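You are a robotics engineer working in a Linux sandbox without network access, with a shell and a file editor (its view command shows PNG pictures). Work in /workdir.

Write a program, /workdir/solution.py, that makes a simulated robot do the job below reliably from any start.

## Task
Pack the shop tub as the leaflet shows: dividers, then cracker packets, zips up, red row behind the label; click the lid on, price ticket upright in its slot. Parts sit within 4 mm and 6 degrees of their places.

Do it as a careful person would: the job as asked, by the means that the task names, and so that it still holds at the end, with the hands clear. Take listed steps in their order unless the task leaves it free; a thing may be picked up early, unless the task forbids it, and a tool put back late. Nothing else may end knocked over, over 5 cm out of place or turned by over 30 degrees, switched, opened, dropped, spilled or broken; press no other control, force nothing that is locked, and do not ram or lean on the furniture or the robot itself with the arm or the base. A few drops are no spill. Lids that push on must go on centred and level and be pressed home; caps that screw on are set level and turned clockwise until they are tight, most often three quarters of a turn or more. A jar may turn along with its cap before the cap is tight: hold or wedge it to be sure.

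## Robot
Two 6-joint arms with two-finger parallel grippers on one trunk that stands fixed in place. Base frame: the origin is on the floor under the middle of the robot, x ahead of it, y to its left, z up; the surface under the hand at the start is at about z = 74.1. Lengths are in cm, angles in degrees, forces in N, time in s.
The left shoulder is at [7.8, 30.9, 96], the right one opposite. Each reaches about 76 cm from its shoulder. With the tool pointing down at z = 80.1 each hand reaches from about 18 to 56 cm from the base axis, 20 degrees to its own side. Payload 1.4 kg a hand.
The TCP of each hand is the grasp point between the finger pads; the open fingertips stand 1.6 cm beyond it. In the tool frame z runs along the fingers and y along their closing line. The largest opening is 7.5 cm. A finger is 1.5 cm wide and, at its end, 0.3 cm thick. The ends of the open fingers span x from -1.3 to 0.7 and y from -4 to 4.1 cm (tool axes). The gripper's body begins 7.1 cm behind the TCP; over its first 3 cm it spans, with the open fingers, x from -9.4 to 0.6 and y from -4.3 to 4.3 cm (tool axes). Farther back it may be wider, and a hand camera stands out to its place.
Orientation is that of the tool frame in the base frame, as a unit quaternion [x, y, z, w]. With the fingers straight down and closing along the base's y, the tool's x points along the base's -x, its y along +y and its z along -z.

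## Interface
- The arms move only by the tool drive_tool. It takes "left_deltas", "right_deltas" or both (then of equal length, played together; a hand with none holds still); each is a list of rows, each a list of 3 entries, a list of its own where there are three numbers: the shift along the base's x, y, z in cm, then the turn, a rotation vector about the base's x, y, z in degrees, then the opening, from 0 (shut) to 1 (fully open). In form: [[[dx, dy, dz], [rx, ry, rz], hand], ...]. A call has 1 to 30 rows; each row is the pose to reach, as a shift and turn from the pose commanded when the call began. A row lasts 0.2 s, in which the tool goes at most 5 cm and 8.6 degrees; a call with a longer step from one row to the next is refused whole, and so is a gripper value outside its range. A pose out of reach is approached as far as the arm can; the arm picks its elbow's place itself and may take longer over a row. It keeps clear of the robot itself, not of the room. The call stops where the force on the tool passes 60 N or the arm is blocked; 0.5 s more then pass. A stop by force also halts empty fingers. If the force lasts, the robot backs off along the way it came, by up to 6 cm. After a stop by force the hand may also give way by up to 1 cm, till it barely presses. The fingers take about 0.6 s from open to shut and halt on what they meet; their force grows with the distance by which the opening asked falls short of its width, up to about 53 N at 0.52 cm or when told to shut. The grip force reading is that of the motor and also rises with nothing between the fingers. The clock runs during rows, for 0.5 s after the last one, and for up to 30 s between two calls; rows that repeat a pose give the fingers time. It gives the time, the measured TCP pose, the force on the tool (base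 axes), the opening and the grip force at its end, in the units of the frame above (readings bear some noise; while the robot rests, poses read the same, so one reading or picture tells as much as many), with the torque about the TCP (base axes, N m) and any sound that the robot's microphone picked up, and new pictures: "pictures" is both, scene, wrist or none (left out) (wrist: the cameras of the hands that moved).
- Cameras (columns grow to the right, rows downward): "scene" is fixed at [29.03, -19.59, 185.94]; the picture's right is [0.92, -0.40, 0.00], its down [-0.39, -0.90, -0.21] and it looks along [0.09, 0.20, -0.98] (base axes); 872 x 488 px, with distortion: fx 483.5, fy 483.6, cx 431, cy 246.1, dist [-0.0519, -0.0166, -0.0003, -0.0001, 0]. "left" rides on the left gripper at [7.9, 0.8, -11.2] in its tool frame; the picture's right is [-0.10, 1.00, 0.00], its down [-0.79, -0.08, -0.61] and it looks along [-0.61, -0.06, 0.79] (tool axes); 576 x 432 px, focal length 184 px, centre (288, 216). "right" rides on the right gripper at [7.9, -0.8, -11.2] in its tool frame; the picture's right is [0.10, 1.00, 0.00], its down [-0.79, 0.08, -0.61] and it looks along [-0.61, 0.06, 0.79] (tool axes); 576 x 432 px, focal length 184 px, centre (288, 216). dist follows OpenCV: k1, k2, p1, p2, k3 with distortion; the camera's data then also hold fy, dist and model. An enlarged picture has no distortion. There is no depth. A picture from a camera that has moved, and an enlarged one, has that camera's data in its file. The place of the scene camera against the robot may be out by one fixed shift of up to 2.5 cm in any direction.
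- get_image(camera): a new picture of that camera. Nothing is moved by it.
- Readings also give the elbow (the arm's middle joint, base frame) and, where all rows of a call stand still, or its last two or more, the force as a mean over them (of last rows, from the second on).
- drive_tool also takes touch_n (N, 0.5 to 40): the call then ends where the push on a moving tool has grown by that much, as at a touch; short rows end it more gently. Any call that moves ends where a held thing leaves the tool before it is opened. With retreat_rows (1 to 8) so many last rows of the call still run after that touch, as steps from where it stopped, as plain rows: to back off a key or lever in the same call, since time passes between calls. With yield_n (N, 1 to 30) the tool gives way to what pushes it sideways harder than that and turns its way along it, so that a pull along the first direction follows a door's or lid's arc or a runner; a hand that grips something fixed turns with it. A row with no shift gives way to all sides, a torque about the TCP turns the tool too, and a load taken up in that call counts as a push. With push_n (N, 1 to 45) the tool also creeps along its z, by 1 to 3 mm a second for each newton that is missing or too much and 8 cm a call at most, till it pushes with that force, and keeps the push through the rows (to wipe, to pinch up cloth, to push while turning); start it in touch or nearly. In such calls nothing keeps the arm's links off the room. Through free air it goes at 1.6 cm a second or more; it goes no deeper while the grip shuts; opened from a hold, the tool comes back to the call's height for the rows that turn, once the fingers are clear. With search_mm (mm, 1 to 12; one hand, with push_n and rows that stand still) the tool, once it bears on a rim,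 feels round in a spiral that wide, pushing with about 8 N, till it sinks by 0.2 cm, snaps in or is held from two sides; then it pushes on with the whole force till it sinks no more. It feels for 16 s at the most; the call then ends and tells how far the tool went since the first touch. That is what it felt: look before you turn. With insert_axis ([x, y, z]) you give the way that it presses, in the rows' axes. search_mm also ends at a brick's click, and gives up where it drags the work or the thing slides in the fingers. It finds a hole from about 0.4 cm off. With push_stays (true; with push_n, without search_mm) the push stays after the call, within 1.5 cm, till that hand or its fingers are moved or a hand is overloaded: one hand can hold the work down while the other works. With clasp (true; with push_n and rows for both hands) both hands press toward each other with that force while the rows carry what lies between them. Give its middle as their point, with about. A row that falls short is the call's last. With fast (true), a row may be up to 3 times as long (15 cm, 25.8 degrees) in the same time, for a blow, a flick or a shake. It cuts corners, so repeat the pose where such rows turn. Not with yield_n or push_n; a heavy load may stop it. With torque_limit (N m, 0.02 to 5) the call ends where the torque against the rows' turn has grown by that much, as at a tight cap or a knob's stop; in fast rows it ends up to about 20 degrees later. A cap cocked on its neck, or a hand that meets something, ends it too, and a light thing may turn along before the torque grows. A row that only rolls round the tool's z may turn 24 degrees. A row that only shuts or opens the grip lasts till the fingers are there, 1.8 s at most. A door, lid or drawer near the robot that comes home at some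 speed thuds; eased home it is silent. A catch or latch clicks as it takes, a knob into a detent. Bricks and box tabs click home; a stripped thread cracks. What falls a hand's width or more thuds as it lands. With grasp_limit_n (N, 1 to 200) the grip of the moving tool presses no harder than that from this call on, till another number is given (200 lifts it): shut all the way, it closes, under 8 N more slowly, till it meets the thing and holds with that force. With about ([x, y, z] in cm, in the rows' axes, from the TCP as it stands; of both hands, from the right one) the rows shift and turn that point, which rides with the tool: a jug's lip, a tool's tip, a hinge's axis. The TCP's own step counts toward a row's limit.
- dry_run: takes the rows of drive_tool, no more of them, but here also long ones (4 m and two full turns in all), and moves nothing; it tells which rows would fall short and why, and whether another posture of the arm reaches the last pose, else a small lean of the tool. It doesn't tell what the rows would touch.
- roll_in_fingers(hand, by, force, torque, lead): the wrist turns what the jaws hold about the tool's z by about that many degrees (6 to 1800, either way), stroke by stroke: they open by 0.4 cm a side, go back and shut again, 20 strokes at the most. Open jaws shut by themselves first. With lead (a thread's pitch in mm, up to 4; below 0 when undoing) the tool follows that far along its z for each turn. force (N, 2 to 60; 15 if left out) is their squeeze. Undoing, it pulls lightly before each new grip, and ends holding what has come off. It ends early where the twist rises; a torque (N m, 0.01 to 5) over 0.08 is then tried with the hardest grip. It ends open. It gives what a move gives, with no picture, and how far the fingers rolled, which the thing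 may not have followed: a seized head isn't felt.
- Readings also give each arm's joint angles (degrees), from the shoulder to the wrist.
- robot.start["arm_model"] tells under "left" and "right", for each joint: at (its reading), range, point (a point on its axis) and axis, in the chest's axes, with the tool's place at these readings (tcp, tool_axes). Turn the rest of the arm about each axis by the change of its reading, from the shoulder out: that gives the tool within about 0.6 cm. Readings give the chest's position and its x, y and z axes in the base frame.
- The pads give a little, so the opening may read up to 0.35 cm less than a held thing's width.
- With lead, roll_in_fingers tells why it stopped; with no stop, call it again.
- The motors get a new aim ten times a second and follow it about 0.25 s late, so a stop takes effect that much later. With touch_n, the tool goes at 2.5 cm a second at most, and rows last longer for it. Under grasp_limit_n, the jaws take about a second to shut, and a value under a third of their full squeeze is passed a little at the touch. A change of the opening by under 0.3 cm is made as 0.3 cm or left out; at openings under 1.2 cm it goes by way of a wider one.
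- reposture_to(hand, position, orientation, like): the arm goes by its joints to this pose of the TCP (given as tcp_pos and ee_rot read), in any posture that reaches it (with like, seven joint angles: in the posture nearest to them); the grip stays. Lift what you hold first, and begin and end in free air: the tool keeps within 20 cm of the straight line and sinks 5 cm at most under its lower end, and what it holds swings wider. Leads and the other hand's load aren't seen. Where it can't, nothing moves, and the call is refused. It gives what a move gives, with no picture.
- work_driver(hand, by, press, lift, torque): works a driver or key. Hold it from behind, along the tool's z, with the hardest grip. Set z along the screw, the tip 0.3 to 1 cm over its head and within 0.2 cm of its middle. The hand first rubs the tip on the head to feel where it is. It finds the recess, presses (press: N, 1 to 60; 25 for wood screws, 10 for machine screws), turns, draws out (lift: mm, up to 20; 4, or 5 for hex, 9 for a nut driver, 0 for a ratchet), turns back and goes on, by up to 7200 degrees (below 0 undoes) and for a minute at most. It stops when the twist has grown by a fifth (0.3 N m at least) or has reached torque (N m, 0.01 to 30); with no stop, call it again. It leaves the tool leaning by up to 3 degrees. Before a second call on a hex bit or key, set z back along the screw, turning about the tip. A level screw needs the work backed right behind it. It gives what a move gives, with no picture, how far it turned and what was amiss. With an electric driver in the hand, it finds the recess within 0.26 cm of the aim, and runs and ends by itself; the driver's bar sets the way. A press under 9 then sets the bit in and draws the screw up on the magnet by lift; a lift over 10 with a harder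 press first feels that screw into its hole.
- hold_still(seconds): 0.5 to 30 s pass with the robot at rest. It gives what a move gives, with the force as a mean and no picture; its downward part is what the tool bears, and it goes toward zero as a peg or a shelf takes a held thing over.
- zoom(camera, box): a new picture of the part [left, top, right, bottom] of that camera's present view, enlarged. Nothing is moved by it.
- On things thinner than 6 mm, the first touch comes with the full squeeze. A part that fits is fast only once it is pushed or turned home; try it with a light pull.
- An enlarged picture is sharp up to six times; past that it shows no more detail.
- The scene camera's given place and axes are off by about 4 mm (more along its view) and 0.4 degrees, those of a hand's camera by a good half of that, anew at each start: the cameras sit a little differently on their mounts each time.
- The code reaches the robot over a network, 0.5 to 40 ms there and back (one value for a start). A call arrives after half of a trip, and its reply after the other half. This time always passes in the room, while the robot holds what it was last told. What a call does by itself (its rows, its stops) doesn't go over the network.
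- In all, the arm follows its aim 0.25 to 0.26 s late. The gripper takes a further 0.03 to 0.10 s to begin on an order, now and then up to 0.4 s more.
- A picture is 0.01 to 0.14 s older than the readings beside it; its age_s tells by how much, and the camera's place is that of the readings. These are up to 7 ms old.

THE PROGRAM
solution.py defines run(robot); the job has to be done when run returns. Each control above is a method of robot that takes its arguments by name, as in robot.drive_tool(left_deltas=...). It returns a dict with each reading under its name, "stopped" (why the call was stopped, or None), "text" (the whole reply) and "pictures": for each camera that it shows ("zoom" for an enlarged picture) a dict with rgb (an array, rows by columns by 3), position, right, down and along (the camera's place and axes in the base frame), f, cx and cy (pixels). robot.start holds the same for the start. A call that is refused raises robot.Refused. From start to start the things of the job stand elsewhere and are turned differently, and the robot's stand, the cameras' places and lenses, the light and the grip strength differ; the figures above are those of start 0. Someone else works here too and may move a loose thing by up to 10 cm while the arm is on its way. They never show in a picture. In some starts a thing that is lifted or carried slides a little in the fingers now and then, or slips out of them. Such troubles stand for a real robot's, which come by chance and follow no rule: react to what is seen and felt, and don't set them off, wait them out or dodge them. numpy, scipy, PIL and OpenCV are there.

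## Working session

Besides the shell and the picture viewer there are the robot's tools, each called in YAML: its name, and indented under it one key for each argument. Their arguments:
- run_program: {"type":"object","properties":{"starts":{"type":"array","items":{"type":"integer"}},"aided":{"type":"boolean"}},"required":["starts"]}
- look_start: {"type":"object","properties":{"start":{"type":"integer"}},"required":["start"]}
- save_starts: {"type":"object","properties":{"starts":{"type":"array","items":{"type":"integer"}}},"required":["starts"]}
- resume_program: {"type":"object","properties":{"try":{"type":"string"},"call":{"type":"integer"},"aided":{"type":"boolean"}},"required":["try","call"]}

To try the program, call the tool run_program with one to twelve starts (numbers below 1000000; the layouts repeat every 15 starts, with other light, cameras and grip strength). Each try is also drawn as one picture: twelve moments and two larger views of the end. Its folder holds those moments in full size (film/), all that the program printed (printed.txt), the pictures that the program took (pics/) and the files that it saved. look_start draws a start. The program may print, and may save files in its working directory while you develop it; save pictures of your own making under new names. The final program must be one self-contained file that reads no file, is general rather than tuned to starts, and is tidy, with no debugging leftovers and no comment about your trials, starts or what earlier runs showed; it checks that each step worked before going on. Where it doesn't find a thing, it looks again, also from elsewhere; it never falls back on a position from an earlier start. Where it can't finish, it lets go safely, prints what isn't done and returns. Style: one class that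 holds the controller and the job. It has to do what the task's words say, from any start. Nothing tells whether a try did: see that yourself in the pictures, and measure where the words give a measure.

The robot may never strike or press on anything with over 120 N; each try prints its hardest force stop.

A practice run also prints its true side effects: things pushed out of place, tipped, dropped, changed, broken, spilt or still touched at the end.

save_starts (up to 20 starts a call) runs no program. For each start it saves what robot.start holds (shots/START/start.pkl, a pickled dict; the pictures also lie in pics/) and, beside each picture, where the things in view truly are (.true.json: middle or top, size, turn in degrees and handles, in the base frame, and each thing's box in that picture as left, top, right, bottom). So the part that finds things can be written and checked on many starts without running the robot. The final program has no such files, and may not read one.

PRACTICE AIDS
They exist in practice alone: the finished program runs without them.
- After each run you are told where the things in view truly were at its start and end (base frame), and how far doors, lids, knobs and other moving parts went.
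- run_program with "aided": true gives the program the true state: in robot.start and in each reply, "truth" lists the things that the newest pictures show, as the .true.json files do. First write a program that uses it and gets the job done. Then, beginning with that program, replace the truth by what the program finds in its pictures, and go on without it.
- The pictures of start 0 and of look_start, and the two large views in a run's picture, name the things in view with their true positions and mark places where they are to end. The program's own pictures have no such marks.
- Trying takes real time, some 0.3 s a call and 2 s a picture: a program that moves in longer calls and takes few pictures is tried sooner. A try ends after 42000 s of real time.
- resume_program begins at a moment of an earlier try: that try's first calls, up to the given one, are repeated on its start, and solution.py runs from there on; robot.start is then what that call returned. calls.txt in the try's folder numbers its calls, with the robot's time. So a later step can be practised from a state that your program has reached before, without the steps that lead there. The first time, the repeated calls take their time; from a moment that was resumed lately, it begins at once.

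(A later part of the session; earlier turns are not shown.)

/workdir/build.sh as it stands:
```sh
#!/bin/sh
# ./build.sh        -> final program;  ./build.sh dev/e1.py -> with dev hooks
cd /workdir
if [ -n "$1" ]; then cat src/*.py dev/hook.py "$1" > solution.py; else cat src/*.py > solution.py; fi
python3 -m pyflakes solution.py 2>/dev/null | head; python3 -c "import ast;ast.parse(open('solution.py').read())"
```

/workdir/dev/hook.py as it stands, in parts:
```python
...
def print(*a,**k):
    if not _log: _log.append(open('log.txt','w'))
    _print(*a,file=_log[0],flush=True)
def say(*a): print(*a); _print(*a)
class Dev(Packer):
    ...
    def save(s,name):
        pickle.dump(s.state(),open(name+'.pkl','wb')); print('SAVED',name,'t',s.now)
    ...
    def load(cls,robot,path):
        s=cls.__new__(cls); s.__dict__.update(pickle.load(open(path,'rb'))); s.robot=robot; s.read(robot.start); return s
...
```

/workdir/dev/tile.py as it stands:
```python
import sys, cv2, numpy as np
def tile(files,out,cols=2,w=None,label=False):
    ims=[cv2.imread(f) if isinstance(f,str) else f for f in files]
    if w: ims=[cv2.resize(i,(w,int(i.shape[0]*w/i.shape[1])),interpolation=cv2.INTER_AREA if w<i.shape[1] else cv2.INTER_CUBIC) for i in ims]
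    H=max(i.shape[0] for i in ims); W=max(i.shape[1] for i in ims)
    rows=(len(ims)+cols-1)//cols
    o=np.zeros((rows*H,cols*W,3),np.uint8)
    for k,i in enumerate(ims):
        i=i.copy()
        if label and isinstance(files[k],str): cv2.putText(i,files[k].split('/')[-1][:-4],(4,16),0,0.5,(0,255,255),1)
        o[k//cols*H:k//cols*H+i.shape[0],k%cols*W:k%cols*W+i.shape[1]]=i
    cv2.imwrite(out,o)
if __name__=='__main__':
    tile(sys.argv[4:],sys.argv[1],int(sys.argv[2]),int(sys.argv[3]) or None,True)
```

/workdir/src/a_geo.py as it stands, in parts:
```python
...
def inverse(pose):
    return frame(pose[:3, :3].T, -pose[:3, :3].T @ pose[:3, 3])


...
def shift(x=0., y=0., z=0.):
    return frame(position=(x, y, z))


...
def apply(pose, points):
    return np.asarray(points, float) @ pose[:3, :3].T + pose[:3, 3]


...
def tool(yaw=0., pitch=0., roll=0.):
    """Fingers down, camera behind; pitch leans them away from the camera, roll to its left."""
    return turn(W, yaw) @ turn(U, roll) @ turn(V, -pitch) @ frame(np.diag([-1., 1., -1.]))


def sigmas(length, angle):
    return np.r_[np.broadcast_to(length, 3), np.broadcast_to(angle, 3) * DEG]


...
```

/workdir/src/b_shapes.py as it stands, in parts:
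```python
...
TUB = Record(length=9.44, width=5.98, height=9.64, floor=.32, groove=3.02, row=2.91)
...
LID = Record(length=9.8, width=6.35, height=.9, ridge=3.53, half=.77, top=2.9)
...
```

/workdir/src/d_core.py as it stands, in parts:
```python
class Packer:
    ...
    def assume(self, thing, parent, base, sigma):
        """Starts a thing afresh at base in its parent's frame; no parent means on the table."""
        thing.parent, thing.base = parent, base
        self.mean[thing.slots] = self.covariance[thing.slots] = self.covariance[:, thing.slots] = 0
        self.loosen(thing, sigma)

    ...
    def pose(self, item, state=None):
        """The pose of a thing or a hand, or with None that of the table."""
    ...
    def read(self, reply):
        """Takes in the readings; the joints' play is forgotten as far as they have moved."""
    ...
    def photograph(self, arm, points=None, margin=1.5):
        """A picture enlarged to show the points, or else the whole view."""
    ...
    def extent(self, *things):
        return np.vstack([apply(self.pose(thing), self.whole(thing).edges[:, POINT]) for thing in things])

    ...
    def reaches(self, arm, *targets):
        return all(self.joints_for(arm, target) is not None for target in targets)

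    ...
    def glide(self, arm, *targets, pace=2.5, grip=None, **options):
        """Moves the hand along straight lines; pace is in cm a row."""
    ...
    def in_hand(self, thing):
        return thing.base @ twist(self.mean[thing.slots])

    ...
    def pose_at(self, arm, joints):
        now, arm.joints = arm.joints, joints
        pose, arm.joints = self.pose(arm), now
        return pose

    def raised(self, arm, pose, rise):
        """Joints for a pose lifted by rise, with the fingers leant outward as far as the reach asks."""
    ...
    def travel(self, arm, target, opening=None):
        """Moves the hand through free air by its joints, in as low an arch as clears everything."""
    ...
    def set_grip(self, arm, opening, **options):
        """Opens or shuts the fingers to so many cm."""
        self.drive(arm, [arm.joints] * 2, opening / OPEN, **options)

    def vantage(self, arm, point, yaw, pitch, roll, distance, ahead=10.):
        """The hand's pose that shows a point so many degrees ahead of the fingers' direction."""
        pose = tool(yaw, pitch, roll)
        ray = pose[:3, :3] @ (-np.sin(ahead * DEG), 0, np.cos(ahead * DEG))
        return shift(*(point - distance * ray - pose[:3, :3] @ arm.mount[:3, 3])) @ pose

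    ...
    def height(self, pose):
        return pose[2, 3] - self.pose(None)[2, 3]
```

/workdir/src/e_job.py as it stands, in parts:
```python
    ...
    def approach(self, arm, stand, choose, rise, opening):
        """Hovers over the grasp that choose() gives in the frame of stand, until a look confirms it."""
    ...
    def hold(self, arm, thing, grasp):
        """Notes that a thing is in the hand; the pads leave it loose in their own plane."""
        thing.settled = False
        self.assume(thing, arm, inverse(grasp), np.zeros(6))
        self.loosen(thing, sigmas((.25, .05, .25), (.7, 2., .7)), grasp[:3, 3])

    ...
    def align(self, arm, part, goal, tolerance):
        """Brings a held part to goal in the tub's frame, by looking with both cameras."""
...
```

```bash
cd /workdir && cat src/d_core.py
```

```text
class Packer:
    """The filter, the arms' control and the job."""

    PLAY = np.array([.15, .15, .15, .25, .25, .25])

    def __init__(self, robot):
        self.robot = robot
        self.mean, self.covariance = np.zeros(0), np.zeros((0, 0))
        self.level, self.scale = self.unknown([1.]), self.unknown([.025])
        self.left, self.right = self.arms = [self.new_arm(name) for name in ('left', 'right')]
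        self.read(robot.start)
        self.things = []
        self.prepare_job()

    # ------------------------------------------------------------ filter

    def unknown(self, sigma):
        slots = np.arange(len(sigma)) + len(self.mean)
        self.mean = np.r_[self.mean, np.zeros(len(sigma))]
        self.covariance = np.pad(self.covariance, (0, len(sigma)))
        self.covariance[slots, slots] = np.square(sigma)
        return slots

    def new_arm(self, name):
        start = self.robot.start
        data, camera = start['arm_model'][name], start['pictures'][name]
        chest = frame(np.array(start['chest axes']).T, start['chest position'])
        axes = np.array(data['axis'])[JOINTS] @ chest[:3, :3].T
        chain = Record(axes=axes / np.linalg.norm(axes, axis=1)[:, None], zero=np.array(data['at'])[JOINTS],
                       points=apply(chest, np.array(data['point'])[JOINTS]),
                       tool=self.squared(chest @ frame(np.array(data['tool_axes']).T, data['tcp'])))
        hand = frame(from_quaternion(start[name + '_ee_rot']), start[name + '_tcp_pos'])
        eye = self.squared(frame(np.array([camera['right'], camera['down'], camera['along']]).T, camera['position']))
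        limits = np.array(data['range'])[JOINTS] + (3, -3)
        limits[2, 0] = 30
        arm = Record(name=name, side=1 if name == 'left' else -1, chain=chain, limits=limits, joints=chain.zero,
                     mount=inverse(hand) @ eye, focal=camera['f'], size=np.array(camera['rgb'].shape[1::-1]),
                     offset=self.unknown([1, 1, 1, 3.5, 3.5, 3.5]), play=self.unknown(self.PLAY),
                     base=self.unknown([1.2] * 3), seat=self.unknown(sigmas(.2, .25)), grip=1., parent=None)
        arm.slots = np.r_[arm.offset, arm.play, arm.base, arm.seat]
        return arm

    @staticmethod
    def squared(pose):
        left, _, right = np.linalg.svd(pose[:3, :3])
        return frame(left @ right, pose[:3, 3])

    def new_thing(self, name, shape, hull, repeats=()):
        """hull is the box to keep clear of; repeats are the steps at which the thing looks the same."""
        thing = Record(name=name, shape=shape, hull=np.reshape(hull, (3, 2)), repeats=repeats, parent=None, base=None,
                       settled=True, slots=self.unknown([0.] * 6))
        self.things.append(thing)
        return thing

    def assume(self, thing, parent, base, sigma):
        """Starts a thing afresh at base in its parent's frame; no parent means on the table."""
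        thing.parent, thing.base = parent, base
        self.mean[thing.slots] = self.covariance[thing.slots] = self.covariance[:, thing.slots] = 0
        self.loosen(thing, sigma)

    def assume_standing(self, thing, pose, length=5., angle=20.):
        base = shift(*pose[:2, 3]) @ turn(W, heading(pose))
        self.assume(thing, None, base, sigmas((length, length, .03), (.1, .1, angle)))

    def loosen(self, thing, sigma, pivot=ZERO):
        lever = np.eye(6)
        lever[:3, 3:] = np.cross(pivot, np.eye(3)).T
        self.covariance[np.ix_(thing.slots, thing.slots)] += lever * np.square(sigma) @ lever.T

    def pose(self, item, state=None):
        """The pose of a thing or a hand, or with None that of the table."""
        state = self.mean if state is None else state
        if item is None:
            return shift(z=ORIGIN[2] + state[self.level[0]])
        if not self.is_arm(item):
            return self.pose(item.parent, state) @ item.base @ twist(state[item.slots])
        pose = forward(item.chain, item.joints + state[item.offset] + state[item.play]) @ item.rest
        pose[:3, 3] = ORIGIN + (pose[:3, 3] + state[item.base] - ORIGIN) / (1 + state[self.scale[0]])
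        return pose

    def is_arm(self, item):
        return item is self.left or item is self.right

    def eye(self, arm, state=None):
        state = self.mean if state is None else state
        mount = arm.mount @ twist(state[arm.seat])
        mount[:3, 3] /= 1 + state[self.scale[0]]
        return self.pose(arm, state) @ mount

    def seen_from(self, arm, thing, state=None):
        """A thing's pose in a camera's frame, and how its twist follows the filter's state."""
        state = self.mean if state is None else state
        slots, item = [*self.level, *self.scale, *arm.slots], thing
        while item is not None:
            slots, item = slots + list(item.slots), item.parent
        pose = inverse(self.eye(arm, state)) @ self.pose(thing, state)
        slope = np.zeros((6, len(state)))
        for slot in set(slots):
            nudged = state.copy()
            nudged[slot] += 1e-4
            slope[:, slot] = untwist(inverse(self.eye(arm, nudged) @ pose) @ self.pose(thing, nudged)) * 1e4
        return pose, slope

    def update(self, arm, thing, found):
        damp = np.linalg.inv(np.eye(6) + found.information * sigmas(.02, .06) ** 2)
        information, pull, state = damp @ found.information, damp @ found.pull, self.mean
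        for _ in range(3):
            pose, slope = self.seen_from(arm, thing, state)
            cross = self.covariance @ slope.T
            gain = cross @ np.linalg.inv(np.eye(6) + information @ slope @ cross)
            away = untwist(inverse(found.pose) @ pose) + slope @ (self.mean - state)
            state = self.mean + gain @ (pull - information @ away)
        self.mean = state
        self.covariance -= gain @ information @ cross.T
        self.covariance = (self.covariance + self.covariance.T) / 2

    def read(self, reply):
        """Takes in the readings; the joints' play is forgotten as far as they have moved."""
        for arm in self.arms:
            joints = np.array(reply[arm.name + '_joint angles'])[JOINTS]
            travel = np.abs(joints - arm.joints)
            keep = np.exp(-travel / 3 - np.linalg.norm(travel) / 30)
            self.mean[arm.play] *= keep
            self.covariance[arm.play] *= keep[:, None]
            self.covariance[:, arm.play] *= keep
            self.covariance[arm.play, arm.play] += (1 - keep ** 2) * self.PLAY ** 2
            self.covariance[arm.offset, arm.offset] += .03 ** 2 * np.linalg.norm(travel) / 30
            arm.joints, arm.width = joints, reply[arm.name + '_grip_width']
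            arm.force = np.array(reply[arm.name + '_wrist_force'])
            arm.reading = frame(from_quaternion(reply[arm.name + '_ee_rot']), reply[arm.name + '_tcp_pos'])
            arm.rest = inverse(forward(arm.chain, joints)) @ arm.reading

    # ------------------------------------------------------------ looking

    def photograph(self, arm, points=None, margin=1.5):
        """A picture enlarged to show the points, or else the whole view."""
        half, middle = arm.size / 2, arm.size / 2
        if points is not None:
            points = apply(inverse(self.eye(arm)), points)
            spots = np.clip(project(Record(focal=arm.focal, centre=half), points), 0, arm.size)
            reach = np.ptp(spots, axis=0) / 2 + margin * arm.focal / max(np.median(points[:, 2]), 5)
            half = np.ceil(np.clip((reach / half).max(), 1 / 6, 1) * half / (4, 3) - 1e-6) * (4, 3)
            middle = np.clip((spots.min(0) + spots.max(0)) // 2, half, arm.size - half)
        reply = self.robot.zoom(camera=arm.name, box=[int(k) for k in (*(middle - half), *(middle + half))])
        picture = reply['pictures']['zoom']
        return Record(arm=arm, rgb=np.asarray(picture['rgb'], np.float32), focal=picture['f'], covers=[],
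                      centre=np.array([picture['cx'], picture['cy']]) - .5)

    def whole(self, thing):
        """A thing's model together with the parts that are settled in it."""
        parts = [part for part in self.things if part.parent is thing and part.settled]
        return joined(thing.shape, *(placed(part.shape, part.base) for part in parts))

    def extent(self, *things):
        return np.vstack([apply(self.pose(thing), self.whole(thing).edges[:, POINT]) for thing in things])

    def cover(self, view, thing):
        back = inverse(self.eye(view.arm))
        others = [(other, other.shape) for other in self.things if other.base is not None and other is not thing
                  and not (other.parent is thing and other.settled)]
        others += [(arm, hand_model(arm.width)) for arm in self.arms]
        view.covers = [(back @ self.pose(item), shape.blocks) for item, shape in others]

    def measure(self, view, thing, starts=(None,), reach=None):
        expected, slope = self.seen_from(view.arm, thing)
        spread, shape = slope @ self.covariance @ slope.T, self.whole(thing)
        self.cover(view, thing)
        return max((fit(view, shape, expected, spread, start, reach) for start in starts),
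                   key=lambda found: found.agreed * found.score)

    def track(self, view, thing, enough=.6):
        """Corrects the filter by a thing that the picture shows about where it is expected."""
        found = self.measure(view, thing)
        if found.score < enough or found.surprise > 40:
            self.cover(view, thing)
            expected, slope = self.seen_from(view.arm, thing)
            draws = np.random.default_rng(0).multivariate_normal(ZERO.repeat(2), slope @ self.covariance @ slope.T, 10)
            found = self.measure(view, thing, [expected @ twist(1.5 * draw) for draw in draws])
        if found.score < enough or found.surprise > 60 or found.agreed < 6:
            return False
        self.update(view.arm, thing, found)
        return True

    def candidate(self, view, thing, middle, extent, yaws):
        """The best fit of a thing that stands within extent of middle, and its pose; changes nothing."""
        eye, shape = self.eye(view.arm), self.whole(thing)
        grid = np.mgrid[-extent[0]:extent[0] + .1:.8, -extent[1]:extent[1] + .1:.8, 0:1].reshape(3, -1).T
        centre = inverse(eye) @ self.pose(None) @ shift(*middle)
        slack = int(np.clip(.6 * view.focal / np.linalg.norm(centre[:3, 3]), 2, 9))
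        starts = search(view, shape, [centre @ turn(W, yaw) for yaw in yaws], grid @ eye[:3, :3], slack, 10)
        before = self.mean.copy(), self.covariance.copy(), thing.parent, thing.base

        def attempt(start):
            self.assume_standing(thing, eye @ start, 8., 25.)
            return self.measure(view, thing, reach=2.2 * slack)

        def best(fits):
            return max(fits, key=lambda found: found.agreed * found.score * (found.surprise < 40))

        found = best(map(attempt, starts))
        found = best([found, *(attempt(found.pose @ shift(way * u, way * v)) for u, v in thing.repeats
                               for way in (-1, 1))])
        self.mean, self.covariance, thing.parent, thing.base = before
        return found, eye @ found.pose

    def find(self, arm, thing, middle, extent, yaws, enough=.6):
        """Searches the camera's view for a standing thing, then an enlargement of the likeliest place."""
        corners = np.array([(x, y, z) for x in (-1, 1) for y in (-1, 1) for z in (0, 1)])
        view = self.photograph(arm, apply(self.pose(None) @ shift(*middle), corners * (*extent, 9)), 5.)
        _, pose = self.candidate(view, thing, middle, extent, yaws)
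        view = self.photograph(arm, apply(pose, self.whole(thing).edges[:, POINT]), 4.)
        found, pose = self.candidate(view, thing, pose[:2, 3], (4.8, 4.8), heading(pose) + np.arange(-16, 17, 4))
        if found.score < enough or found.agreed < 20 or found.surprise > 40:
            return False
        self.assume_standing(thing, pose, 8., 25.)
        self.update(arm, thing, found)
        return True

    # ------------------------------------------------------------ moving

    def joints_for(self, arm, target, near=None):
        """The joint readings that truly bring the hand to target, or None if it is out of reach."""
        error = self.mean[arm.offset] + self.mean[arm.play]
        position = ORIGIN + (target[:3, 3] - ORIGIN) * (1 + self.mean[self.scale[0]]) - self.mean[arm.base]
        if near is None:
            way = position - arm.chain.points[0]
            bearing = np.arctan2(way[1], way[0]) / DEG
            near = np.array([-bearing, 45, 75, 45, 90, 0.])
            near[5] = np.clip((heading(target @ turn(V, 180)) - bearing + 180) % 360 - 180, -110, 110)
        joints, miss = solve_joints(arm.chain, frame(target[:3, :3], position) @ inverse(arm.rest), near + error,
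                                    arm.limits + error[:, None])
        return joints - error if miss < .03 else None

    def reaches(self, arm, *targets):
        return all(self.joints_for(arm, target) is not None for target in targets)

    def drive(self, arm, path, grip=None, **options):
        """Plays joint readings as rows; returns why the call was stopped, if it was."""
        arm.grip = arm.grip if grip is None else float(np.clip(grip, 0, 1))
        poses = [forward(arm.chain, joints) @ arm.rest for joints in path]
        for first in range(0, len(poses), 18):
            rows, last = [], arm.reading
            for pose in poses[first:first + 18]:
                step = untwist(inverse(last) @ pose)
                count = int(np.ceil(max(np.linalg.norm(step[:3]) / 4.8, np.linalg.norm(step[3:]) / DEG / 8.2, .5)))
                for between in (blend(last, pose, (k + 1) / count) for k in range(count)):
                    spin = turn_vector(between[:3, :3] @ arm.reading[:3, :3].T) / DEG
                    rows.append([(between[:3, 3] - arm.reading[:3, 3]).tolist(), spin.tolist(), arm.grip])
                last = pose
            reply = self.robot.drive_tool(**{arm.name + '_deltas': rows[:30]}, pictures='none', **options)
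            self.read(reply)
            if reply['stopped']:
                return reply['stopped']
        return None

    def glide(self, arm, *targets, pace=2.5, grip=None, **options):
        """Moves the hand along straight lines; pace is in cm a row."""
        path, joints, last = [], arm.joints, self.pose(arm)
        for target in targets:
            step = untwist(inverse(last) @ target)
            count = int(np.ceil(max(np.linalg.norm(step[:3]), np.linalg.norm(step[3:]) / DEG / 2.4, .01) / pace))
            for k in range(count):
                joints = self.joints_for(arm, blend(last, target, (k + 1) / count), joints)
                if joints is None:
                    raise Setback('a place is out of the %s arm\'s reach' % arm.name)
                path.append(joints)
            last = target
        return self.drive(arm, path, grip, **options)

    def carried(self, arm):
        return next((thing for thing in self.things if thing.parent is arm), None)

    def probes(self, arm, opening):
        """Points on the outside of a hand, its camera and its load, in the tool's frame."""
        boxes = [*hand_model(opening).blocks[:-1], ((-9.4, .8), (-5, 5), (-12, -7)), ((5.5, 10), (-3, 3), (-14, -9.9))]
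        points = [box_points(np.array(box)) for box in boxes]
        load = self.carried(arm)
        if load is not None:
            points.append(apply(self.in_hand(load), box_points(load.hull)))
        return np.vstack(points)

    def in_hand(self, thing):
        return thing.base @ twist(self.mean[thing.slots])

    def room(self, points, ignore=()):
        """How far the points stay from the table and the things on it."""
        least = points[:, 2].min() - self.pose(None)[2, 3]
        for thing in self.things:
            if not self.is_arm(thing.parent) and not any(thing is other for other in ignore):
                local = apply(inverse(self.pose(thing)), points)
                least = min(least, np.maximum(thing.hull[:, 0] - local, local - thing.hull[:, 1]).max(1).min())
        return least

    def pose_at(self, arm, joints):
        now, arm.joints = arm.joints, joints
        pose, arm.joints = self.pose(arm), now
        return pose

    def raised(self, arm, pose, rise):
        """Joints for a pose lifted by rise, with the fingers leant outward as far as the reach asks."""
        across = rotation(W * self.bearing(arm, pose[:3, 3]) * DEG) @ V
        for lean in range(0, 41, 5):
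            joints = self.joints_for(arm, frame(rotation(-across * lean * DEG) @ pose[:3, :3], pose[:3, 3] + rise * W))
            if joints is not None:
                return joints
        return None

    def travel(self, arm, target, opening=None):
        """Moves the hand through free air by its joints, in as low an arch as clears everything."""
        goal, start = self.joints_for(arm, target), self.pose(arm)
        if goal is None:
            raise Setback('a place is out of the %s arm\'s reach' % arm.name)
        probes, best = self.probes(arm, max(arm.width, opening or 0)), None
        ends = min(self.room(apply(pose, probes)) for pose in (start, target))
        for rise in (0, 2, 4, 7, 10):
            stops = [self.raised(arm, pose, rise) for pose in (start, target)] if rise else []
            path = [arm.joints]
            for stop in [joints for joints in stops if joints is not None] + [goal]:
                count = 1 + int(np.abs(stop - path[-1]).max() / 4)
                path += list(np.linspace(path[-1], stop, count + 1)[1:])
            middle = path[len(path) // 4:-(len(path) // 4) or None]
            room = min(self.room(apply(self.pose_at(arm, joints), probes)) - needed
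                       for part, needed in ((path, min(ends - .2, 1.5)), (middle, min(ends + .5, 1.5)))
                       for joints in part)
            if best is None or room > best[0] + .05:
                best = room, path
            if room >= 0:
                break
        path = best[1]
        path = path[1:-1] + [(path[-2] + 3 * goal) / 4, goal]
        if self.drive(arm, path, None if opening is None else opening / OPEN):
            raise Setback('the %s arm was stopped on its way' % arm.name)

    def set_grip(self, arm, opening, **options):
        """Opens or shuts the fingers to so many cm."""
        self.drive(arm, [arm.joints] * 2, opening / OPEN, **options)

    def vantage(self, arm, point, yaw, pitch, roll, distance, ahead=10.):
        """The hand's pose that shows a point so many degrees ahead of the fingers' direction."""
        pose = tool(yaw, pitch, roll)
        ray = pose[:3, :3] @ (-np.sin(ahead * DEG), 0, np.cos(ahead * DEG))
        return shift(*(point - distance * ray - pose[:3, :3] @ arm.mount[:3, 3])) @ pose

    def bearing(self, arm, point):
        way = point - arm.chain.points[0]
        return np.arctan2(way[1], way[0]) / DEG

    def height(self, pose):
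        return pose[2, 3] - self.pose(None)[2, 3]
```

```bash
cd /workdir && cat src/e_job.py src/z_end.py dev/hook.py dev/e1.py
```

```text
    # ------------------------------------------------------------ survey

    def prepare_job(self):
        def upright(length, width, height):
            return -length, length, -width, width, 0, height

        self.tub = self.new_thing('tub', tub_model(), upright(TUB.length, TUB.width, TUB.height))
        self.rack = self.new_thing('rack', rack_model(), (-RACK.length, RACK.length, -8.4, 5.9, 0, RACK.height),
                                   [(0, RACK.pitch), (1.5, 0)])
        self.tray = self.new_thing('tray', tray_model(), upright(10.45, 8.85, TRAY.height),
                                   [(0, TRAY.row), (TRAY.pitch, 0)])
        self.lid = self.new_thing('lid', lid_model(), upright(LID.length, LID.width, LID.top))
        self.ticket = self.new_thing('ticket', ticket_model(), upright(TICKET.width, TICKET.half, TICKET.height))
        self.shorts = [self.new_thing('short divider', short_model(), upright(PLATE.short, PLATE.half, PLATE.height))
                       for _ in range(2)]
        self.longs = [self.new_thing('long divider', long_model(), upright(PLATE.long, PLATE.half, PLATE.height))
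                      for _ in range(3)]
        self.packets = [self.new_thing('packet', packet_model(), upright(PACKET.width, PACKET.half, PACKET.height))
                        for _ in range(12)]
        for slot, plate in enumerate([self.ticket, *self.shorts, *self.longs], -3):
            self.assume(plate, self.rack, shift(0, slot * RACK.pitch, RACK.foot), sigmas(.05, .3))
        for k, packet in enumerate(self.packets):
            place = shift((k % 3 - 1) * TRAY.pitch, (k // 3 - 1.5) * TRAY.row, TRAY.foot)
            self.assume(packet, self.tray, place, sigmas(.1, 1.))
            packet.settled = False
        for thing in (self.tub, self.rack, self.tray, self.lid):
            self.assume_standing(thing, shift(-100, 0))

    def park(self, arm):
        """Takes a hand out of the other's way, to where its camera overlooks the packing place."""
        self.travel(arm, shift(25, 28 * arm.side, 97) @ tool(-35 * arm.side, 32), OPEN)

    def discover(self, arm, thing, middle, extent, yaws=np.arange(-145, -34, 6.)):
        """Finds a thing somewhere round middle, from one lookout after another."""
        for aside, yaw, pitch, distance in ((0, 0, 20, 42), (8, 20, 25, 38), (-8, -20, 25, 38), (0, 0, 40, 42)):
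            point = np.array([middle[0] - 3, middle[1] + aside, ORIGIN[2]])
            poses = (self.vantage(arm, point, self.bearing(arm, point) / 2 + yaw, pitch + more, 0, distance + more / 2)
                     for more in range(0, 31, 5))
            pose = next((pose for pose in poses if self.height(pose) > 17 and self.reaches(arm, pose)), None)
            if pose is not None:
                self.travel(arm, pose, OPEN)
                if self.find(arm, thing, middle, extent, yaws):
                    return
        raise Setback('the %s was not found' % thing.name)

    def calibrate(self, arm, thing):
        """Looks at a thing from several sides, which brings out the arm's hidden errors."""
        for yaw, pitch, roll, distance in ((0, 25, 0, 30), (60, 10, -15, 27), (0, 5, 15, 28), (-65, 10, 20, 28),
                                           (-20, 35, -15, 36)):
            point = apply(self.pose(thing), (0, -1, 3))
            poses = (self.vantage(arm, point, self.bearing(arm, point) + yaw, pitch + more * np.cos(yaw * DEG),
                                  roll - more * np.sin(yaw * DEG), distance + more / 4) for more in range(0, 31, 5))
            pose = next((pose for pose in poses if self.height(pose) > 15 and self.reaches(arm, pose)), None)
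            if pose is not None:
                self.travel(arm, pose)
                self.locate(arm, thing)

    def survey(self):
        for arm in self.arms:
            self.park(arm)
        self.discover(self.right, self.tray, (50, -27), (14, 22))
        self.calibrate(self.right, self.tray)
        self.discover(self.right, self.tub, (55, 0), (12, 20))
        self.park(self.right)
        self.discover(self.left, self.rack, (50, 32), (16, 24))
        self.calibrate(self.left, self.rack)
        self.discover(self.left, self.lid, (70, 35), (17, 21))
        self.discover(self.left, self.tub, (55, 0), (12, 20))

    def locate(self, arm, thing):
        """Looks at a standing thing again; searches for it if it is no longer where it was."""
        if self.track(self.photograph(arm, self.extent(thing)), thing):
            return
        pose = self.pose(thing)
        around = pose[:2, 3], (12, 12), heading(pose) + np.arange(-42, 43, 6)
        if not self.find(arm, thing, *around):
            self.discover(arm, thing, *around)

    # ------------------------------------------------------------ taking and carrying

    def approach(self, arm, stand, choose, rise, opening):
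        """Hovers over the grasp that choose() gives in the frame of stand, until a look confirms it."""
        for _ in range(5):
            grasp = choose()
            before = self.pose(stand) @ grasp
            self.travel(arm, shift(z=rise) @ before if self.reaches(arm, shift(z=rise) @ before)
                        else self.pose_at(arm, self.raised(arm, before, rise)), opening)
            self.locate(arm, stand)
            miss = self.pose(arm)[:3, 3] - rise * W - (self.pose(stand) @ grasp)[:3, 3]
            if np.linalg.norm(miss) < 1. and self.reaches(arm, self.pose(stand) @ grasp):
                return grasp
        raise Setback('the %s does not stay in its place' % stand.name)

    def hold(self, arm, thing, grasp):
        """Notes that a thing is in the hand; the pads leave it loose in their own plane."""
        thing.settled = False
        self.assume(thing, arm, inverse(grasp), np.zeros(6))
        self.loosen(thing, sigmas((.25, .05, .25), (.7, 2., .7)), grasp[:3, 3])

    def fetch_tub(self):
        """Brings the tub by an end wall to where both hands reach all of it."""
        tub, goal = self.tub, self.pose(None) @ shift(37.5, -1) @ turn(W, -90)

        def grasps(arm):
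            for pitch in range(15, 46, 5):
                for v in (0, -2, -3.5):
                    grasp = shift(-arm.side * (TUB.length - .1), v, TUB.height - .9) @ tool(90, pitch)
                    if self.reaches(arm, *(shift(z=rise) @ pose @ grasp for pose in (self.pose(tub), goal)
                                           for rise in (0, 2))):
                        yield grasp

        arm = self.left
        grasp = self.approach(arm, tub, lambda: next(grasps(arm)), 5., 3.)
        self.glide(arm, shift(z=3) @ self.pose(tub) @ grasp)
        self.glide(arm, self.pose(tub) @ grasp, touch_n=12)
        self.set_grip(arm, 0, grasp_limit_n=20)
        start = self.pose(arm)
        self.assume(tub, arm, inverse(grasp), sigmas(.3, 2.))
        self.glide(arm, shift(z=.7) @ start, shift(z=.7) @ goal @ grasp, pace=1.5)
        self.track(self.photograph(arm, self.extent(tub)), tub)
        self.glide(arm, goal @ inverse(self.in_hand(tub)), pace=.5)
        self.set_grip(arm, 3.)
        self.assume_standing(tub, self.pose(tub), .5, 3.)
        self.glide(arm, shift(z=5) @ self.pose(arm))
        self.locate(arm, tub)
        self.locate(self.right, tub)

    def take_plate(self, arm, plate, height):
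        def choose():
            for roll in (0, 3, -3, 6, -6, 9, -9):
                for flip in (0, 180):
                    for pitch in (15, 20, 10, 5, 25):
                        grasp = plate.base @ shift(z=height - .3) @ tool(flip, pitch, roll)
                        if self.reaches(arm, *(shift(z=rise) @ self.pose(self.rack) @ grasp for rise in (0, 2.5))):
                            plate.grasp = shift(z=height - .3) @ tool(flip, pitch)
                            return grasp
            raise Setback('the %s is out of reach' % plate.name)

        grasp = self.approach(arm, self.rack, choose, 5., 1.6)
        self.glide(arm, shift(z=2.5) @ self.pose(self.rack) @ grasp)
        self.glide(arm, self.pose(self.rack) @ grasp, touch_n=12)
        self.set_grip(arm, 0, grasp_limit_n=200)
        self.hold(arm, plate, plate.grasp)
        lifted = self.pose(arm)
        self.glide(arm, shift(z=2.5) @ lifted, self.pose_at(arm, self.raised(arm, lifted, 7.)))

    def align(self, arm, part, goal, tolerance):
        """Brings a held part to goal in the tub's frame, by looking with both cameras."""
        other = self.left if arm is self.right else self.right
        for _ in range(4):
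            for eye in (other, arm):
                view = self.photograph(eye, self.extent(self.tub, part), 1.)
                self.track(view, self.tub)
                self.track(view, part)
            miss = untwist(inverse(self.pose(self.tub) @ goal) @ self.pose(part))
            print('miss', miss / sigmas(1, 1), 'in hand', self.mean[part.slots] / sigmas(1, 1))
            if (np.abs(miss) < tolerance).all():
                return
            self.glide(arm, self.pose(self.tub) @ goal @ inverse(self.in_hand(part)))

    def seat_divider(self, plate, place):
        arm = self.left
        self.take_plate(arm, plate, PLATE.height)
        hover = shift(z=TUB.height + .8)
        place = next(pose for pose in (place, place @ turn(W, 180))
                     if self.reaches(arm, self.pose(self.tub) @ hover @ pose @ plate.grasp))
        self.travel(arm, self.pose(self.tub) @ hover @ place @ plate.grasp)
        self.align(arm, plate, hover @ place, sigmas((.1, .15, .4), (2, 1, 1.5)))
        self.glide(arm, self.pose(self.tub) @ shift(z=PLATE.height + .7) @ place @ inverse(self.in_hand(plate)), touch_n=8)
        self.align(arm, plate, shift(z=PLATE.height + .7) @ place, sigmas((.1, .1, .4), (2, 1, 1.)))
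        self.glide(arm, self.pose(self.tub) @ place @ inverse(self.in_hand(plate)), touch_n=8)
        self.align(arm, plate, place, np.ones(6) * 9)
        self.set_grip(arm, 1.2)
        self.assume(plate, self.tub, place, sigmas((.15, .05, .3), (.5, 2, .5)))
        self.glide(arm, shift(z=8) @ self.pose(arm))
        for eye in (arm, self.right):
            view = self.photograph(eye, self.extent(self.tub), 1.)
            self.track(view, self.tub)
            self.track(view, plate)
            print('seated', self.mean[plate.slots] / sigmas(1, 1))


class Setback(Exception):
    """A step that did not work out."""


def run(robot):
    Packer(robot).work()


# ================================================================ dev hooks
import pickle, time, traceback, os
np.set_printoptions(precision=2, suppress=True, linewidth=200)
def xyz(T): return np.r_[T[:3,3],heading(T)].round(2)
def six(T):
    e=untwist(T); return np.r_[e[:3],e[3:]/DEG].round(2)
def draw(im,view,shape,pose):
    e=visible(view,shape,pose)
    if not len(e): return
    x,n,sc,_=outline(view,e,pose); y,_,q=match(view,e,pose,3)
    for a,b,m,qq,w,s in zip(x,y,n,q,e[:,WEIGHT],sc):
        t=np.array([-m[1],m[0]])*2; c=(0,255,0) if qq>.3*w and np.linalg.norm(a-b)<max(1.2,.05*s) else (0,0,255)
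        cv2.line(im,tuple(((a-t)*16).astype(int)),tuple(((a+t)*16).astype(int)),c,1,cv2.LINE_AA,4)
_print=print; _log=[]
def print(*a,**k):
    if not _log: _log.append(open('log.txt','w'))
    _print(*a,file=_log[0],flush=True)
def say(*a): print(*a); _print(*a)
class Dev(Packer):
    n=0; verbose=True
    def state(s):
        return {k:v for k,v in s.__dict__.items() if k not in('robot',)}
    def photograph(s,arm,*a,**k):
        v=Packer.photograph(s,arm,*a,**k); s.n+=1; v.n=s.n
        v.im=v.rgb[:,:,::-1].astype(np.uint8); cv2.imwrite('v%03d.png'%s.n,v.im); v.im=np.clip(255*(v.im/255)**.75,0,255).astype(np.uint8)
        st=s.state(); st['covariance']=st['covariance'].astype(np.float64)
        import gzip; pickle.dump((st,arm.name,v.focal,v.centre),gzip.open('v%03d.pkl'%s.n,'wb',1))
        return v
    def measure(s,view,thing,*a,**k):
        f=Packer.measure(s,view,thing,*a,**k); f.view=view; s._f=f; return f
    def note(s,view,thing,f,ok,e0,what):
        s.cover(view,thing); draw(view.im,view,s.whole(thing),f.pose); cv2.imwrite('o%03d.jpg'%view.n,view.im)
        f.view=None; s._f=None
        print('  v%03d %s %s %s %s sc %.2f n %.0f sur %.1f d'%(view.n,view.arm.name[0],what,thing.name,'ok' if ok else 'FAIL',f.score,f.agreed,f.surprise),six(inverse(e0)@f.pose),'f %.0f'%view.focal)
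    def update(s,arm,thing,found):
        Packer.update(s,arm,thing,found); s._f=found
    def track(s,view,thing,*a,**k):
        e0=inverse(s.eye(view.arm))@s.pose(thing); ok=Packer.track(s,view,thing,*a,**k); s.note(view,thing,s._f,ok,e0,'track'); return ok
    def candidate(s,view,thing,*a,**k):
        t=time.time(); f,p=Packer.candidate(s,view,thing,*a,**k); s.note(view,thing,f,True,f.pose,'cand %.1fs %s'%(time.time()-t,xyz(p))); return f,p
    def read(s,reply):
        Packer.read(s,reply); s.now=reply['time_s']
    def drive(s,arm,path,grip=None,**o):
        goal=forward(arm.chain,path[-1])@arm.rest; r=Packer.drive(s,arm,path,grip,**o)
        if s.verbose: print('t%.1f %s'%(s.now,arm.name[0]),s.pose(arm)[:3,3].round(2),'err',np.r_[arm.reading[:3,3]-goal[:3,3],turn_vector(arm.reading[:3,:3]@goal[:3,:3].T)/DEG].round(2),'w',arm.width,'F',arm.force,o or '',r or '')
        return r
    def report(s):
        sd=np.sqrt(np.diag(s.covariance))
        print('level',s.mean[s.level],sd[s.level],'scale %.4f %.4f'%(s.mean[s.scale[0]],sd[s.scale[0]]))
        for a in s.arms:
            print(a.name,'off',s.mean[a.offset],sd[a.offset],'base',s.mean[a.base],'seat',s.mean[a.seat]/sigmas(1,1),sd[a.seat]/sigmas(1,1))
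        for t in (s.tub,s.rack,s.tray,s.lid): print(t.name,xyz(s.pose(t)))
    def save(s,name):
        pickle.dump(s.state(),open(name+'.pkl','wb')); print('SAVED',name,'t',s.now)
    @classmethod
    def load(cls,robot,path):
        s=cls.__new__(cls); s.__dict__.update(pickle.load(open(path,'rb'))); s.robot=robot; s.read(robot.start); return s
def run(robot):
    t=time.time()
    try: experiment(robot)
    except Exception: say(traceback.format_exc()[-900:])
    say('real %.0f s'%(time.time()-t))
def experiment(robot):
    s=Dev.load(robot,'/workdir/runs/010_start0/long2.pkl')
    for p in s.shorts+s.longs+s.packets: p.settled=False
    a=s.left; lid=s.lid
    s.travel(s.right,shift(29,-26,102)@tool(45,50),OPEN)
    # ticket from both sides
    tk=apply(s.pose(s.ticket),(0,0,2.5))
    for yaw,pitch in ((-37,35),(100,25)):
        T=s.vantage(a,tk,yaw,pitch,0,24,18)
        if s.reaches(a,T): s.travel(a,T,OPEN); s.photograph(a,s.extent(s.ticket),3); s.locate(a,s.rack)
    def finger(tip,tilt,yaw=-90):
        b=s.bearing(a,tip); R=turn(W,b)@turn(V,-tilt)@tool(yaw,15)
        return shift(*(tip-1.6*R[:3,2]))@R
    def spot():
        c=s.pose(lid)[:3,3]; b=s.bearing(a,c)*DEG; r=np.array([np.cos(b),np.sin(b),0])
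        return c-3.3*r+LID.height*W,r
    tip,r=spot(); tilt=next(t for t in range(10,60,5) if s.reaches(a,finger(tip,t),finger(tip+5*W,t))); say('tilt',tilt)
    s.travel(a,finger(tip+5*W,tilt),0.); s.locate(a,lid); tip,r=spot()
    s.glide(a,finger(tip+1.5*W,tilt)); s.glide(a,finger(tip-1*W,tilt),touch_n=5)
    say('touch',s.height(s.pose(a)@shift(z=1.6)),a.force)
    for k in range(2):
        T=s.pose(a); s.glide(a,shift(*(-7.3*r))@T,pace=.8,push_n=5,insert_axis=[0,0,-1]); say('drag',s.height(s.pose(a)@shift(z=1.6)),a.force)
        s.assume_standing(lid,shift(*(-7.3*r))@s.pose(lid),1.5,8); e=xyz(s.pose(lid)); s.track(s.photograph(a,s.extent(lid)),lid); say(e,xyz(s.pose(lid)))
    s.glide(a,shift(z=5)@s.pose(a)); s.locate(a,lid); s.save('dragged')
    g=shift(z=LID.height+1.9)@tool(0,15)
    roll=next(r for r in (0,3,-3,6,-6,9,-9,12,-12) if s.reaches(a,s.pose(lid)@shift(z=LID.height+4)@tool(0,15,r))); say('roll',roll)
    gr=s.approach(a,lid,lambda: shift(z=LID.height+1.9)@tool(0,15,roll),5.,3.4)
    s.glide(a,shift(z=2.5)@s.pose(lid)@gr); s.glide(a,s.pose(lid)@gr,touch_n=12); s.set_grip(a,0,grasp_limit_n=200); s.hold(a,lid,g); say('w',a.width)
    up=s.pose(a); s.glide(a,shift(z=2)@up,s.pose_at(a,s.raised(a,up,8.)),pace=1.5)
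    s.travel(a,s.pose(s.tub)@shift(z=TUB.height+8)@turn(U,-25)@g); s.photograph(s.right,s.extent(lid))
    s.travel(a,s.pose(s.tub)@shift(z=TUB.height+2)@g)
    s.align(a,lid,shift(z=TUB.height+2),sigmas((.1,.1,.4),(1,1,1)))
    s.glide(a,s.pose(s.tub)@shift(z=TUB.height+.5)@inverse(s.in_hand(lid)))
    s.align(a,lid,shift(z=TUB.height+.5),sigmas((.07,.07,.3),(1,1,.6)))
    s.glide(a,s.pose(s.tub)@shift(z=TUB.height-1.2)@inverse(s.in_hand(lid)),touch_n=6,pace=.3)
    s.align(a,lid,shift(z=TUB.height),np.ones(6)*9); s.save('on')
    for n in (12,25,40):
        rr=robot.drive_tool(left_deltas=[[[0,0,0],[0,0,0],0]]*10,push_n=n,insert_axis=[0,0,-1],pictures='none'); s.read(rr)
        say(n,s.height(s.pose(lid)),a.force,rr['stopped'],{k:v for k,v in rr.items() if not k.startswith(('left','right','chest','text','pict'))})
        s.align(a,lid,shift(z=TUB.height),np.ones(6)*9)
    print(rr['text'])
    s.set_grip(a,3.); P=inverse(s.pose(s.tub))@s.pose(lid); s.assume(lid,s.tub,P,sigmas(.3,2)); s.glide(a,shift(z=7)@s.pose(a))
    s.align(a,lid,shift(z=TUB.height),np.ones(6)*9); s.save('end'); say(s.n)
```

```bash
cd /workdir && ls runs && ls runs/014_start0 | head -80 && tail -40 runs/014_start0/log.txt && ls start0/pics
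```

```text
002_start1
003_start4
004_start4
005_start4
006_start4
007_start6
008_start6
009_start0
009_start6
010_start0
011_start0
012_start0
013_start0
014_start0
calls.txt
dragged.pkl
film
film.png
log.txt
o087.jpg
o089.jpg
o090.jpg
o091.jpg
o092.jpg
o093.jpg
o094.jpg
o095.jpg
o096.jpg
pics
printed.txt
solution.py
v086.pkl
v086.png
v087.pkl
v087.png
v088.pkl
v088.png
v089.pkl
v089.png
v090.pkl
v090.png
v091.pkl
v091.png
v092.pkl
v092.png
v093.pkl
v093.png
v094.pkl
v094.png
v095.pkl
v095.png
v096.pkl
v096.png
  v089 l track rack ok sc 0.91 n 90 sur 0.4 d [ 0.15 -0.08 -0.07 -0.13 -0.21 -0.04] f 428
tilt 30
t249.5 l [71.51 33.39 81.36] err [0.05 0.01 0.12 0.   0.11 0.15] w 0.0 F [-0.7 -0.2 -0.5]  
  v090 l track lid ok sc 0.91 n 88 sur 2.3 d [-0.47  0.21  0.04  0.11  0.    0.07] f 316
t250.5 l [71.51 33.66 77.96] err [-0.03 -0.08  0.13  0.02 -0.19 -0.15] w 0.0 F [0.2 0.  0.6]  
t252.1 l [71.89 33.72 76.72] err [ 0.34  0.01  1.37 -0.   -1.23 -0.11] w 0.0 F [1.5 0.4 0.5] {'touch_n': 5} stopped in row 2 (left hand): the force on the tool changed by as much as was asked; the commanded pose now lies on the row's line, as far along as the tool got
touch 1.3250251118839174 [1.5 0.4 0.5]
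t254.7 l [66.19 33.46 76.35] err [ 1.52  0.07 -0.33  0.63 -3.96 -0.7 ] w 0.0 F [2.2 0.4 4. ] {'push_n': 5, 'insert_axis': [0, 0, -1]} 
drag 1.0173960335591943 [2.2 0.4 4. ]
  v091 l track lid ok sc 0.97 n 83 sur 3.6 d [ 0.46  2.7  -0.1  -0.2  -0.14  0.34] f 271
[ 68.33  33.13  74.07 -70.66] [ 70.75  33.69  74.07 -70.16]
t257.6 l [59.14 33.2  76.29] err [ 0.53  0.03 -0.09  0.26 -1.7  -0.32] w 0.0 F [2.7 0.3 5.2] {'push_n': 5, 'insert_axis': [0, 0, -1]} 
drag 0.9811999024759359 [2.7 0.3 5.2]
  v092 l track lid ok sc 0.95 n 81 sur 3.7 d [-0.09  0.99 -0.19 -0.15  0.36  9.76] f 282
[ 63.46  33.32  74.07 -70.16] [ 64.41  33.64  74.06 -60.43]
t258.6 l [56.73 33.09 79.14] err [-2.28 -0.05 -2.16 -0.6   6.69  0.57] w 0.0 F [ 1.4  0.7 -0.6]  
  v093 l track lid FAIL sc 0.46 n 46 sur 4.9 d [ 0.11 -0.38 -0.3  -0.53  0.03 -0.28] f 324
  v094 l cand 0.4s [ 63.2   33.96  74.22 -60.31] lid ok sc 0.98 n 90 sur 0.8 d [0. 0. 0. 0. 0. 0.] f 184
  v095 l cand 0.3s [ 63.35  33.75  74.18 -60.2 ] lid ok sc 0.96 n 88 sur 0.8 d [0. 0. 0. 0. 0. 0.] f 260
SAVED dragged t 258.6
roll 9
t264.0 l [63.17 33.66 82.32] err [-0.12 -0.11  0.38 -0.36  0.12  0.37] w 3.4 F [-1.9  0.   1.3]  
  v096 l track lid ok sc 0.81 n 79 sur 0.8 d [-0.06 -0.1  -0.09 -0.11  0.14 -0.29] f 316
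t265.0 l [63.18 33.66 79.22] err [-0.01 -0.02 -0.09  0.03 -0.07  0.15] w 3.4 F [ 1.5  0.6 -0.6]  
t266.4 l [63.08 33.73 76.99] err [-0.16  0.04  0.11  0.12  0.42  0.13] w 3.4 F [-2.6 -0.6  2.9] {'touch_n': 12} 
t267.6 l [63.   33.69 77.24] err [-0.07 -0.03  0.24 -0.39 -0.17  0.06] w 1.47 F [-0.6  0.   8.7] {'grasp_limit_n': 200} 
w 1.47
t269.3 l [63.04 33.56 84.52] err [ 0.03 -0.13 -0.69  0.3   0.15 -0.09] w 1.4 F [ 2.2 -1.2 -0.4]  
Traceback (most recent call last):
  File "solution.py", line 1017, in run
    try: experiment(robot)
         ~~~~~~~~~~^^^^^^^
  File "solution.py", line 1049, in experiment
    s.travel(a,s.pose(s.tub)@shift(z=TUB.height+8)@turn(U,-25)@g); s.photograph(s.right,s.extent(lid))
    ~~~~~~~~^^^^^^^^^^^^^^^^^^^^^^^^^^^^^^^^^^^^^^^^^^^^^^^^^^^^^
  File "solution.py", line 729, in travel
    raise Setback('a place is out of the %s arm\'s reach' % arm.name)
<run_path>.Setback: a place is out of the left arm's reach

real 39 s
000_left.json
000_left.png
000_right.json
000_right.png
000_scene.json
000_scene.png
```

View /workdir/start0/pics/000_scene.png

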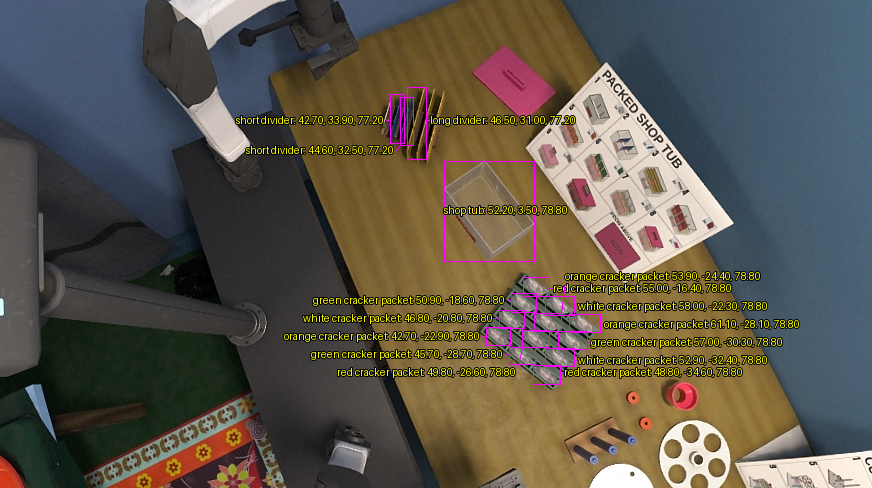

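```bash
cd /workdir/runs/014_start0 && python3 ../../dev/tile.py /workdir/pics/t1.png 3 520 v086.png v088.png v090.png v092.png v093.png v096.png
```

```text
(no output)
```

View /workdir/pics/t1.png

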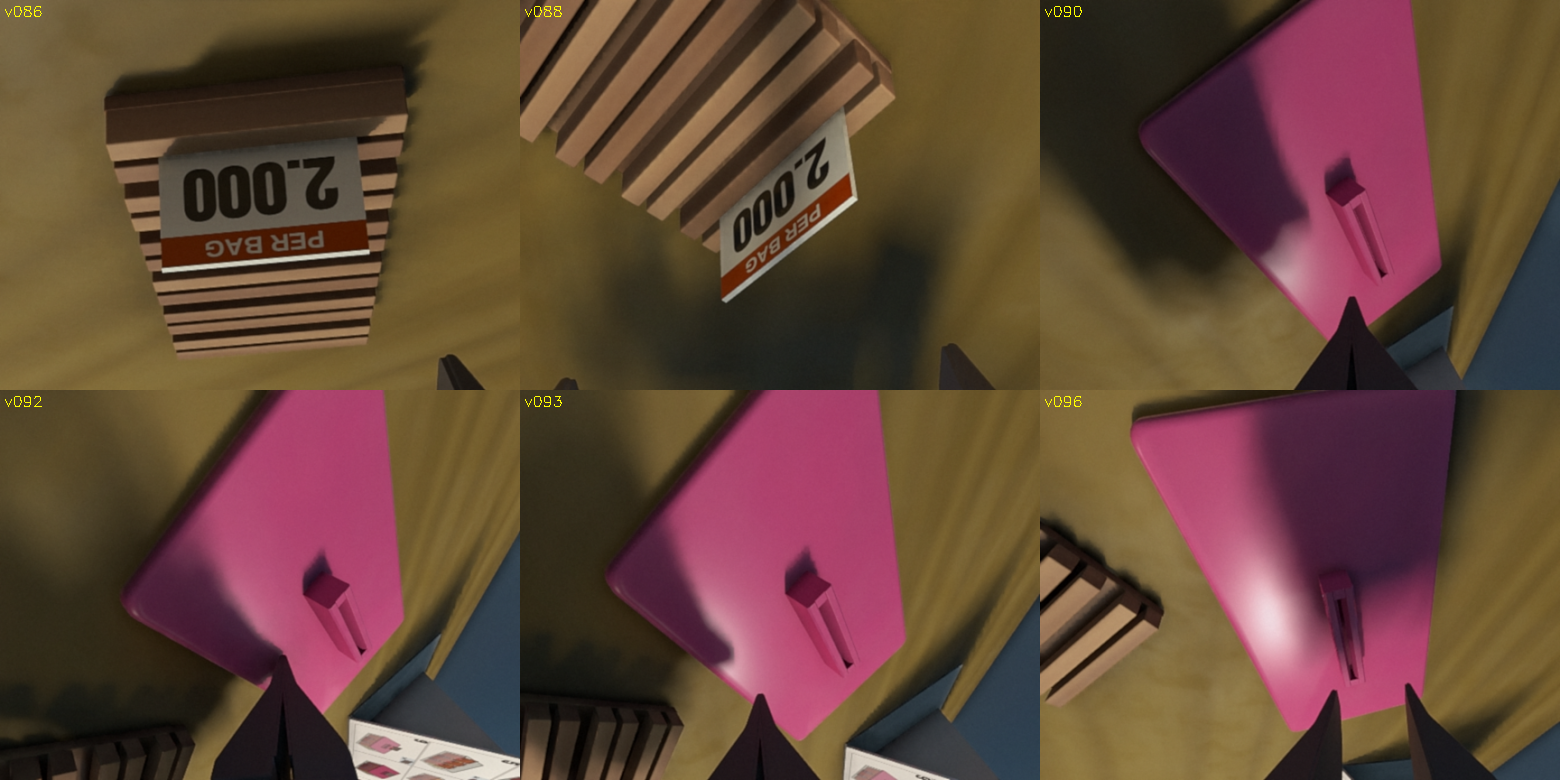

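```bash
cd /workdir && tail -22 runs/014_start0/calls.txt | cut -c1-160; ls runs/013_start0/*.pkl | grep -v '/v' ; cat dev/e1.py | head -3
```

```text
185 237.6 s zoom
186 237.7 s zoom
187 242.0 s drive_tool
188 246.1 s drive_tool
189 249.5 s drive_tool
190 249.5 s zoom
191 250.5 s drive_tool
192 252.1 s drive_tool
193 254.7 s drive_tool
194 254.7 s zoom
195 257.6 s drive_tool
196 257.6 s zoom
197 258.6 s drive_tool
198 258.6 s zoom
199 258.9 s zoom
200 259.4 s zoom
201 264.0 s drive_tool
202 264.0 s zoom
203 265.0 s drive_tool
204 266.4 s drive_tool
205 267.6 s drive_tool
206 269.3 s drive_tool
runs/013_start0/end.pkl
def experiment(robot):
    s=Dev.load(robot,'/workdir/runs/010_start0/long2.pkl')
    for p in s.shorts+s.longs+s.packets: p.settled=False
```

```bash
cd /workdir && cat > dev/e1.py <<'EOF'
def experiment(robot):
    s=Dev.load(robot,'/workdir/runs/014_start0/dragged.pkl')
    a=s.left; lid=s.lid
    g=shift(z=LID.height+1.9)@tool(0,15)
    roll=9
    gr=s.approach(a,lid,lambda: shift(z=LID.height+1.9)@tool(0,15,roll),5.,3.4)
    s.glide(a,shift(z=2.5)@s.pose(lid)@gr); s.glide(a,s.pose(lid)@gr,touch_n=12); s.set_grip(a,0,grasp_limit_n=200); s.hold(a,lid,g); say('w',a.width)
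    up=s.pose(a); s.glide(a,shift(z=2)@up,s.pose_at(a,s.raised(a,up,8.)),pace=1.5)
    s.travel(a,s.pose(s.tub)@shift(z=TUB.height+4)@g); s.photograph(s.right,s.extent(lid))
    T=s.vantage(s.right,apply(s.pose(s.tub),(0,0,12)),70,75,0,30,10); say(T[:3,3],s.reaches(s.right,T))
    s.travel(a,s.pose(s.tub)@shift(z=TUB.height+2)@g)
    s.align(a,lid,shift(z=TUB.height+2),sigmas((.1,.1,.4),(1,1,1)))
    s.glide(a,s.pose(s.tub)@shift(z=TUB.height+.5)@inverse(s.in_hand(lid)))
    s.align(a,lid,shift(z=TUB.height+.5),sigmas((.07,.07,.3),(1,1,.6)))
    s.save('over')
    s.glide(a,s.pose(s.tub)@shift(z=TUB.height-1.2)@inverse(s.in_hand(lid)),touch_n=6,pace=.3)
    s.align(a,lid,shift(z=TUB.height),np.ones(6)*9); s.save('on')
    for n in (12,25,40):
        rr=robot.drive_tool(left_deltas=[[[0,0,0],[0,0,0],0]]*10,push_n=n,insert_axis=[0,0,-1],pictures='none'); s.read(rr)
        say(n,s.height(s.pose(lid)),a.force,rr['stopped'],{k:v for k,v in rr.items() if not k.startswith(('left','right','chest','text','pict'))})
        s.align(a,lid,shift(z=TUB.height),np.ones(6)*9)
    print(rr['text'])
    s.set_grip(a,3.); P=inverse(s.pose(s.tub))@s.pose(lid); s.assume(lid,s.tub,P,sigmas(.3,2)); s.glide(a,shift(z=7)@s.pose(a))
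    s.align(a,lid,shift(z=TUB.height),np.ones(6)*9); s.save('end'); say(s.n)
EOF
./build.sh dev/e1.py
```

```text
(no output)
```

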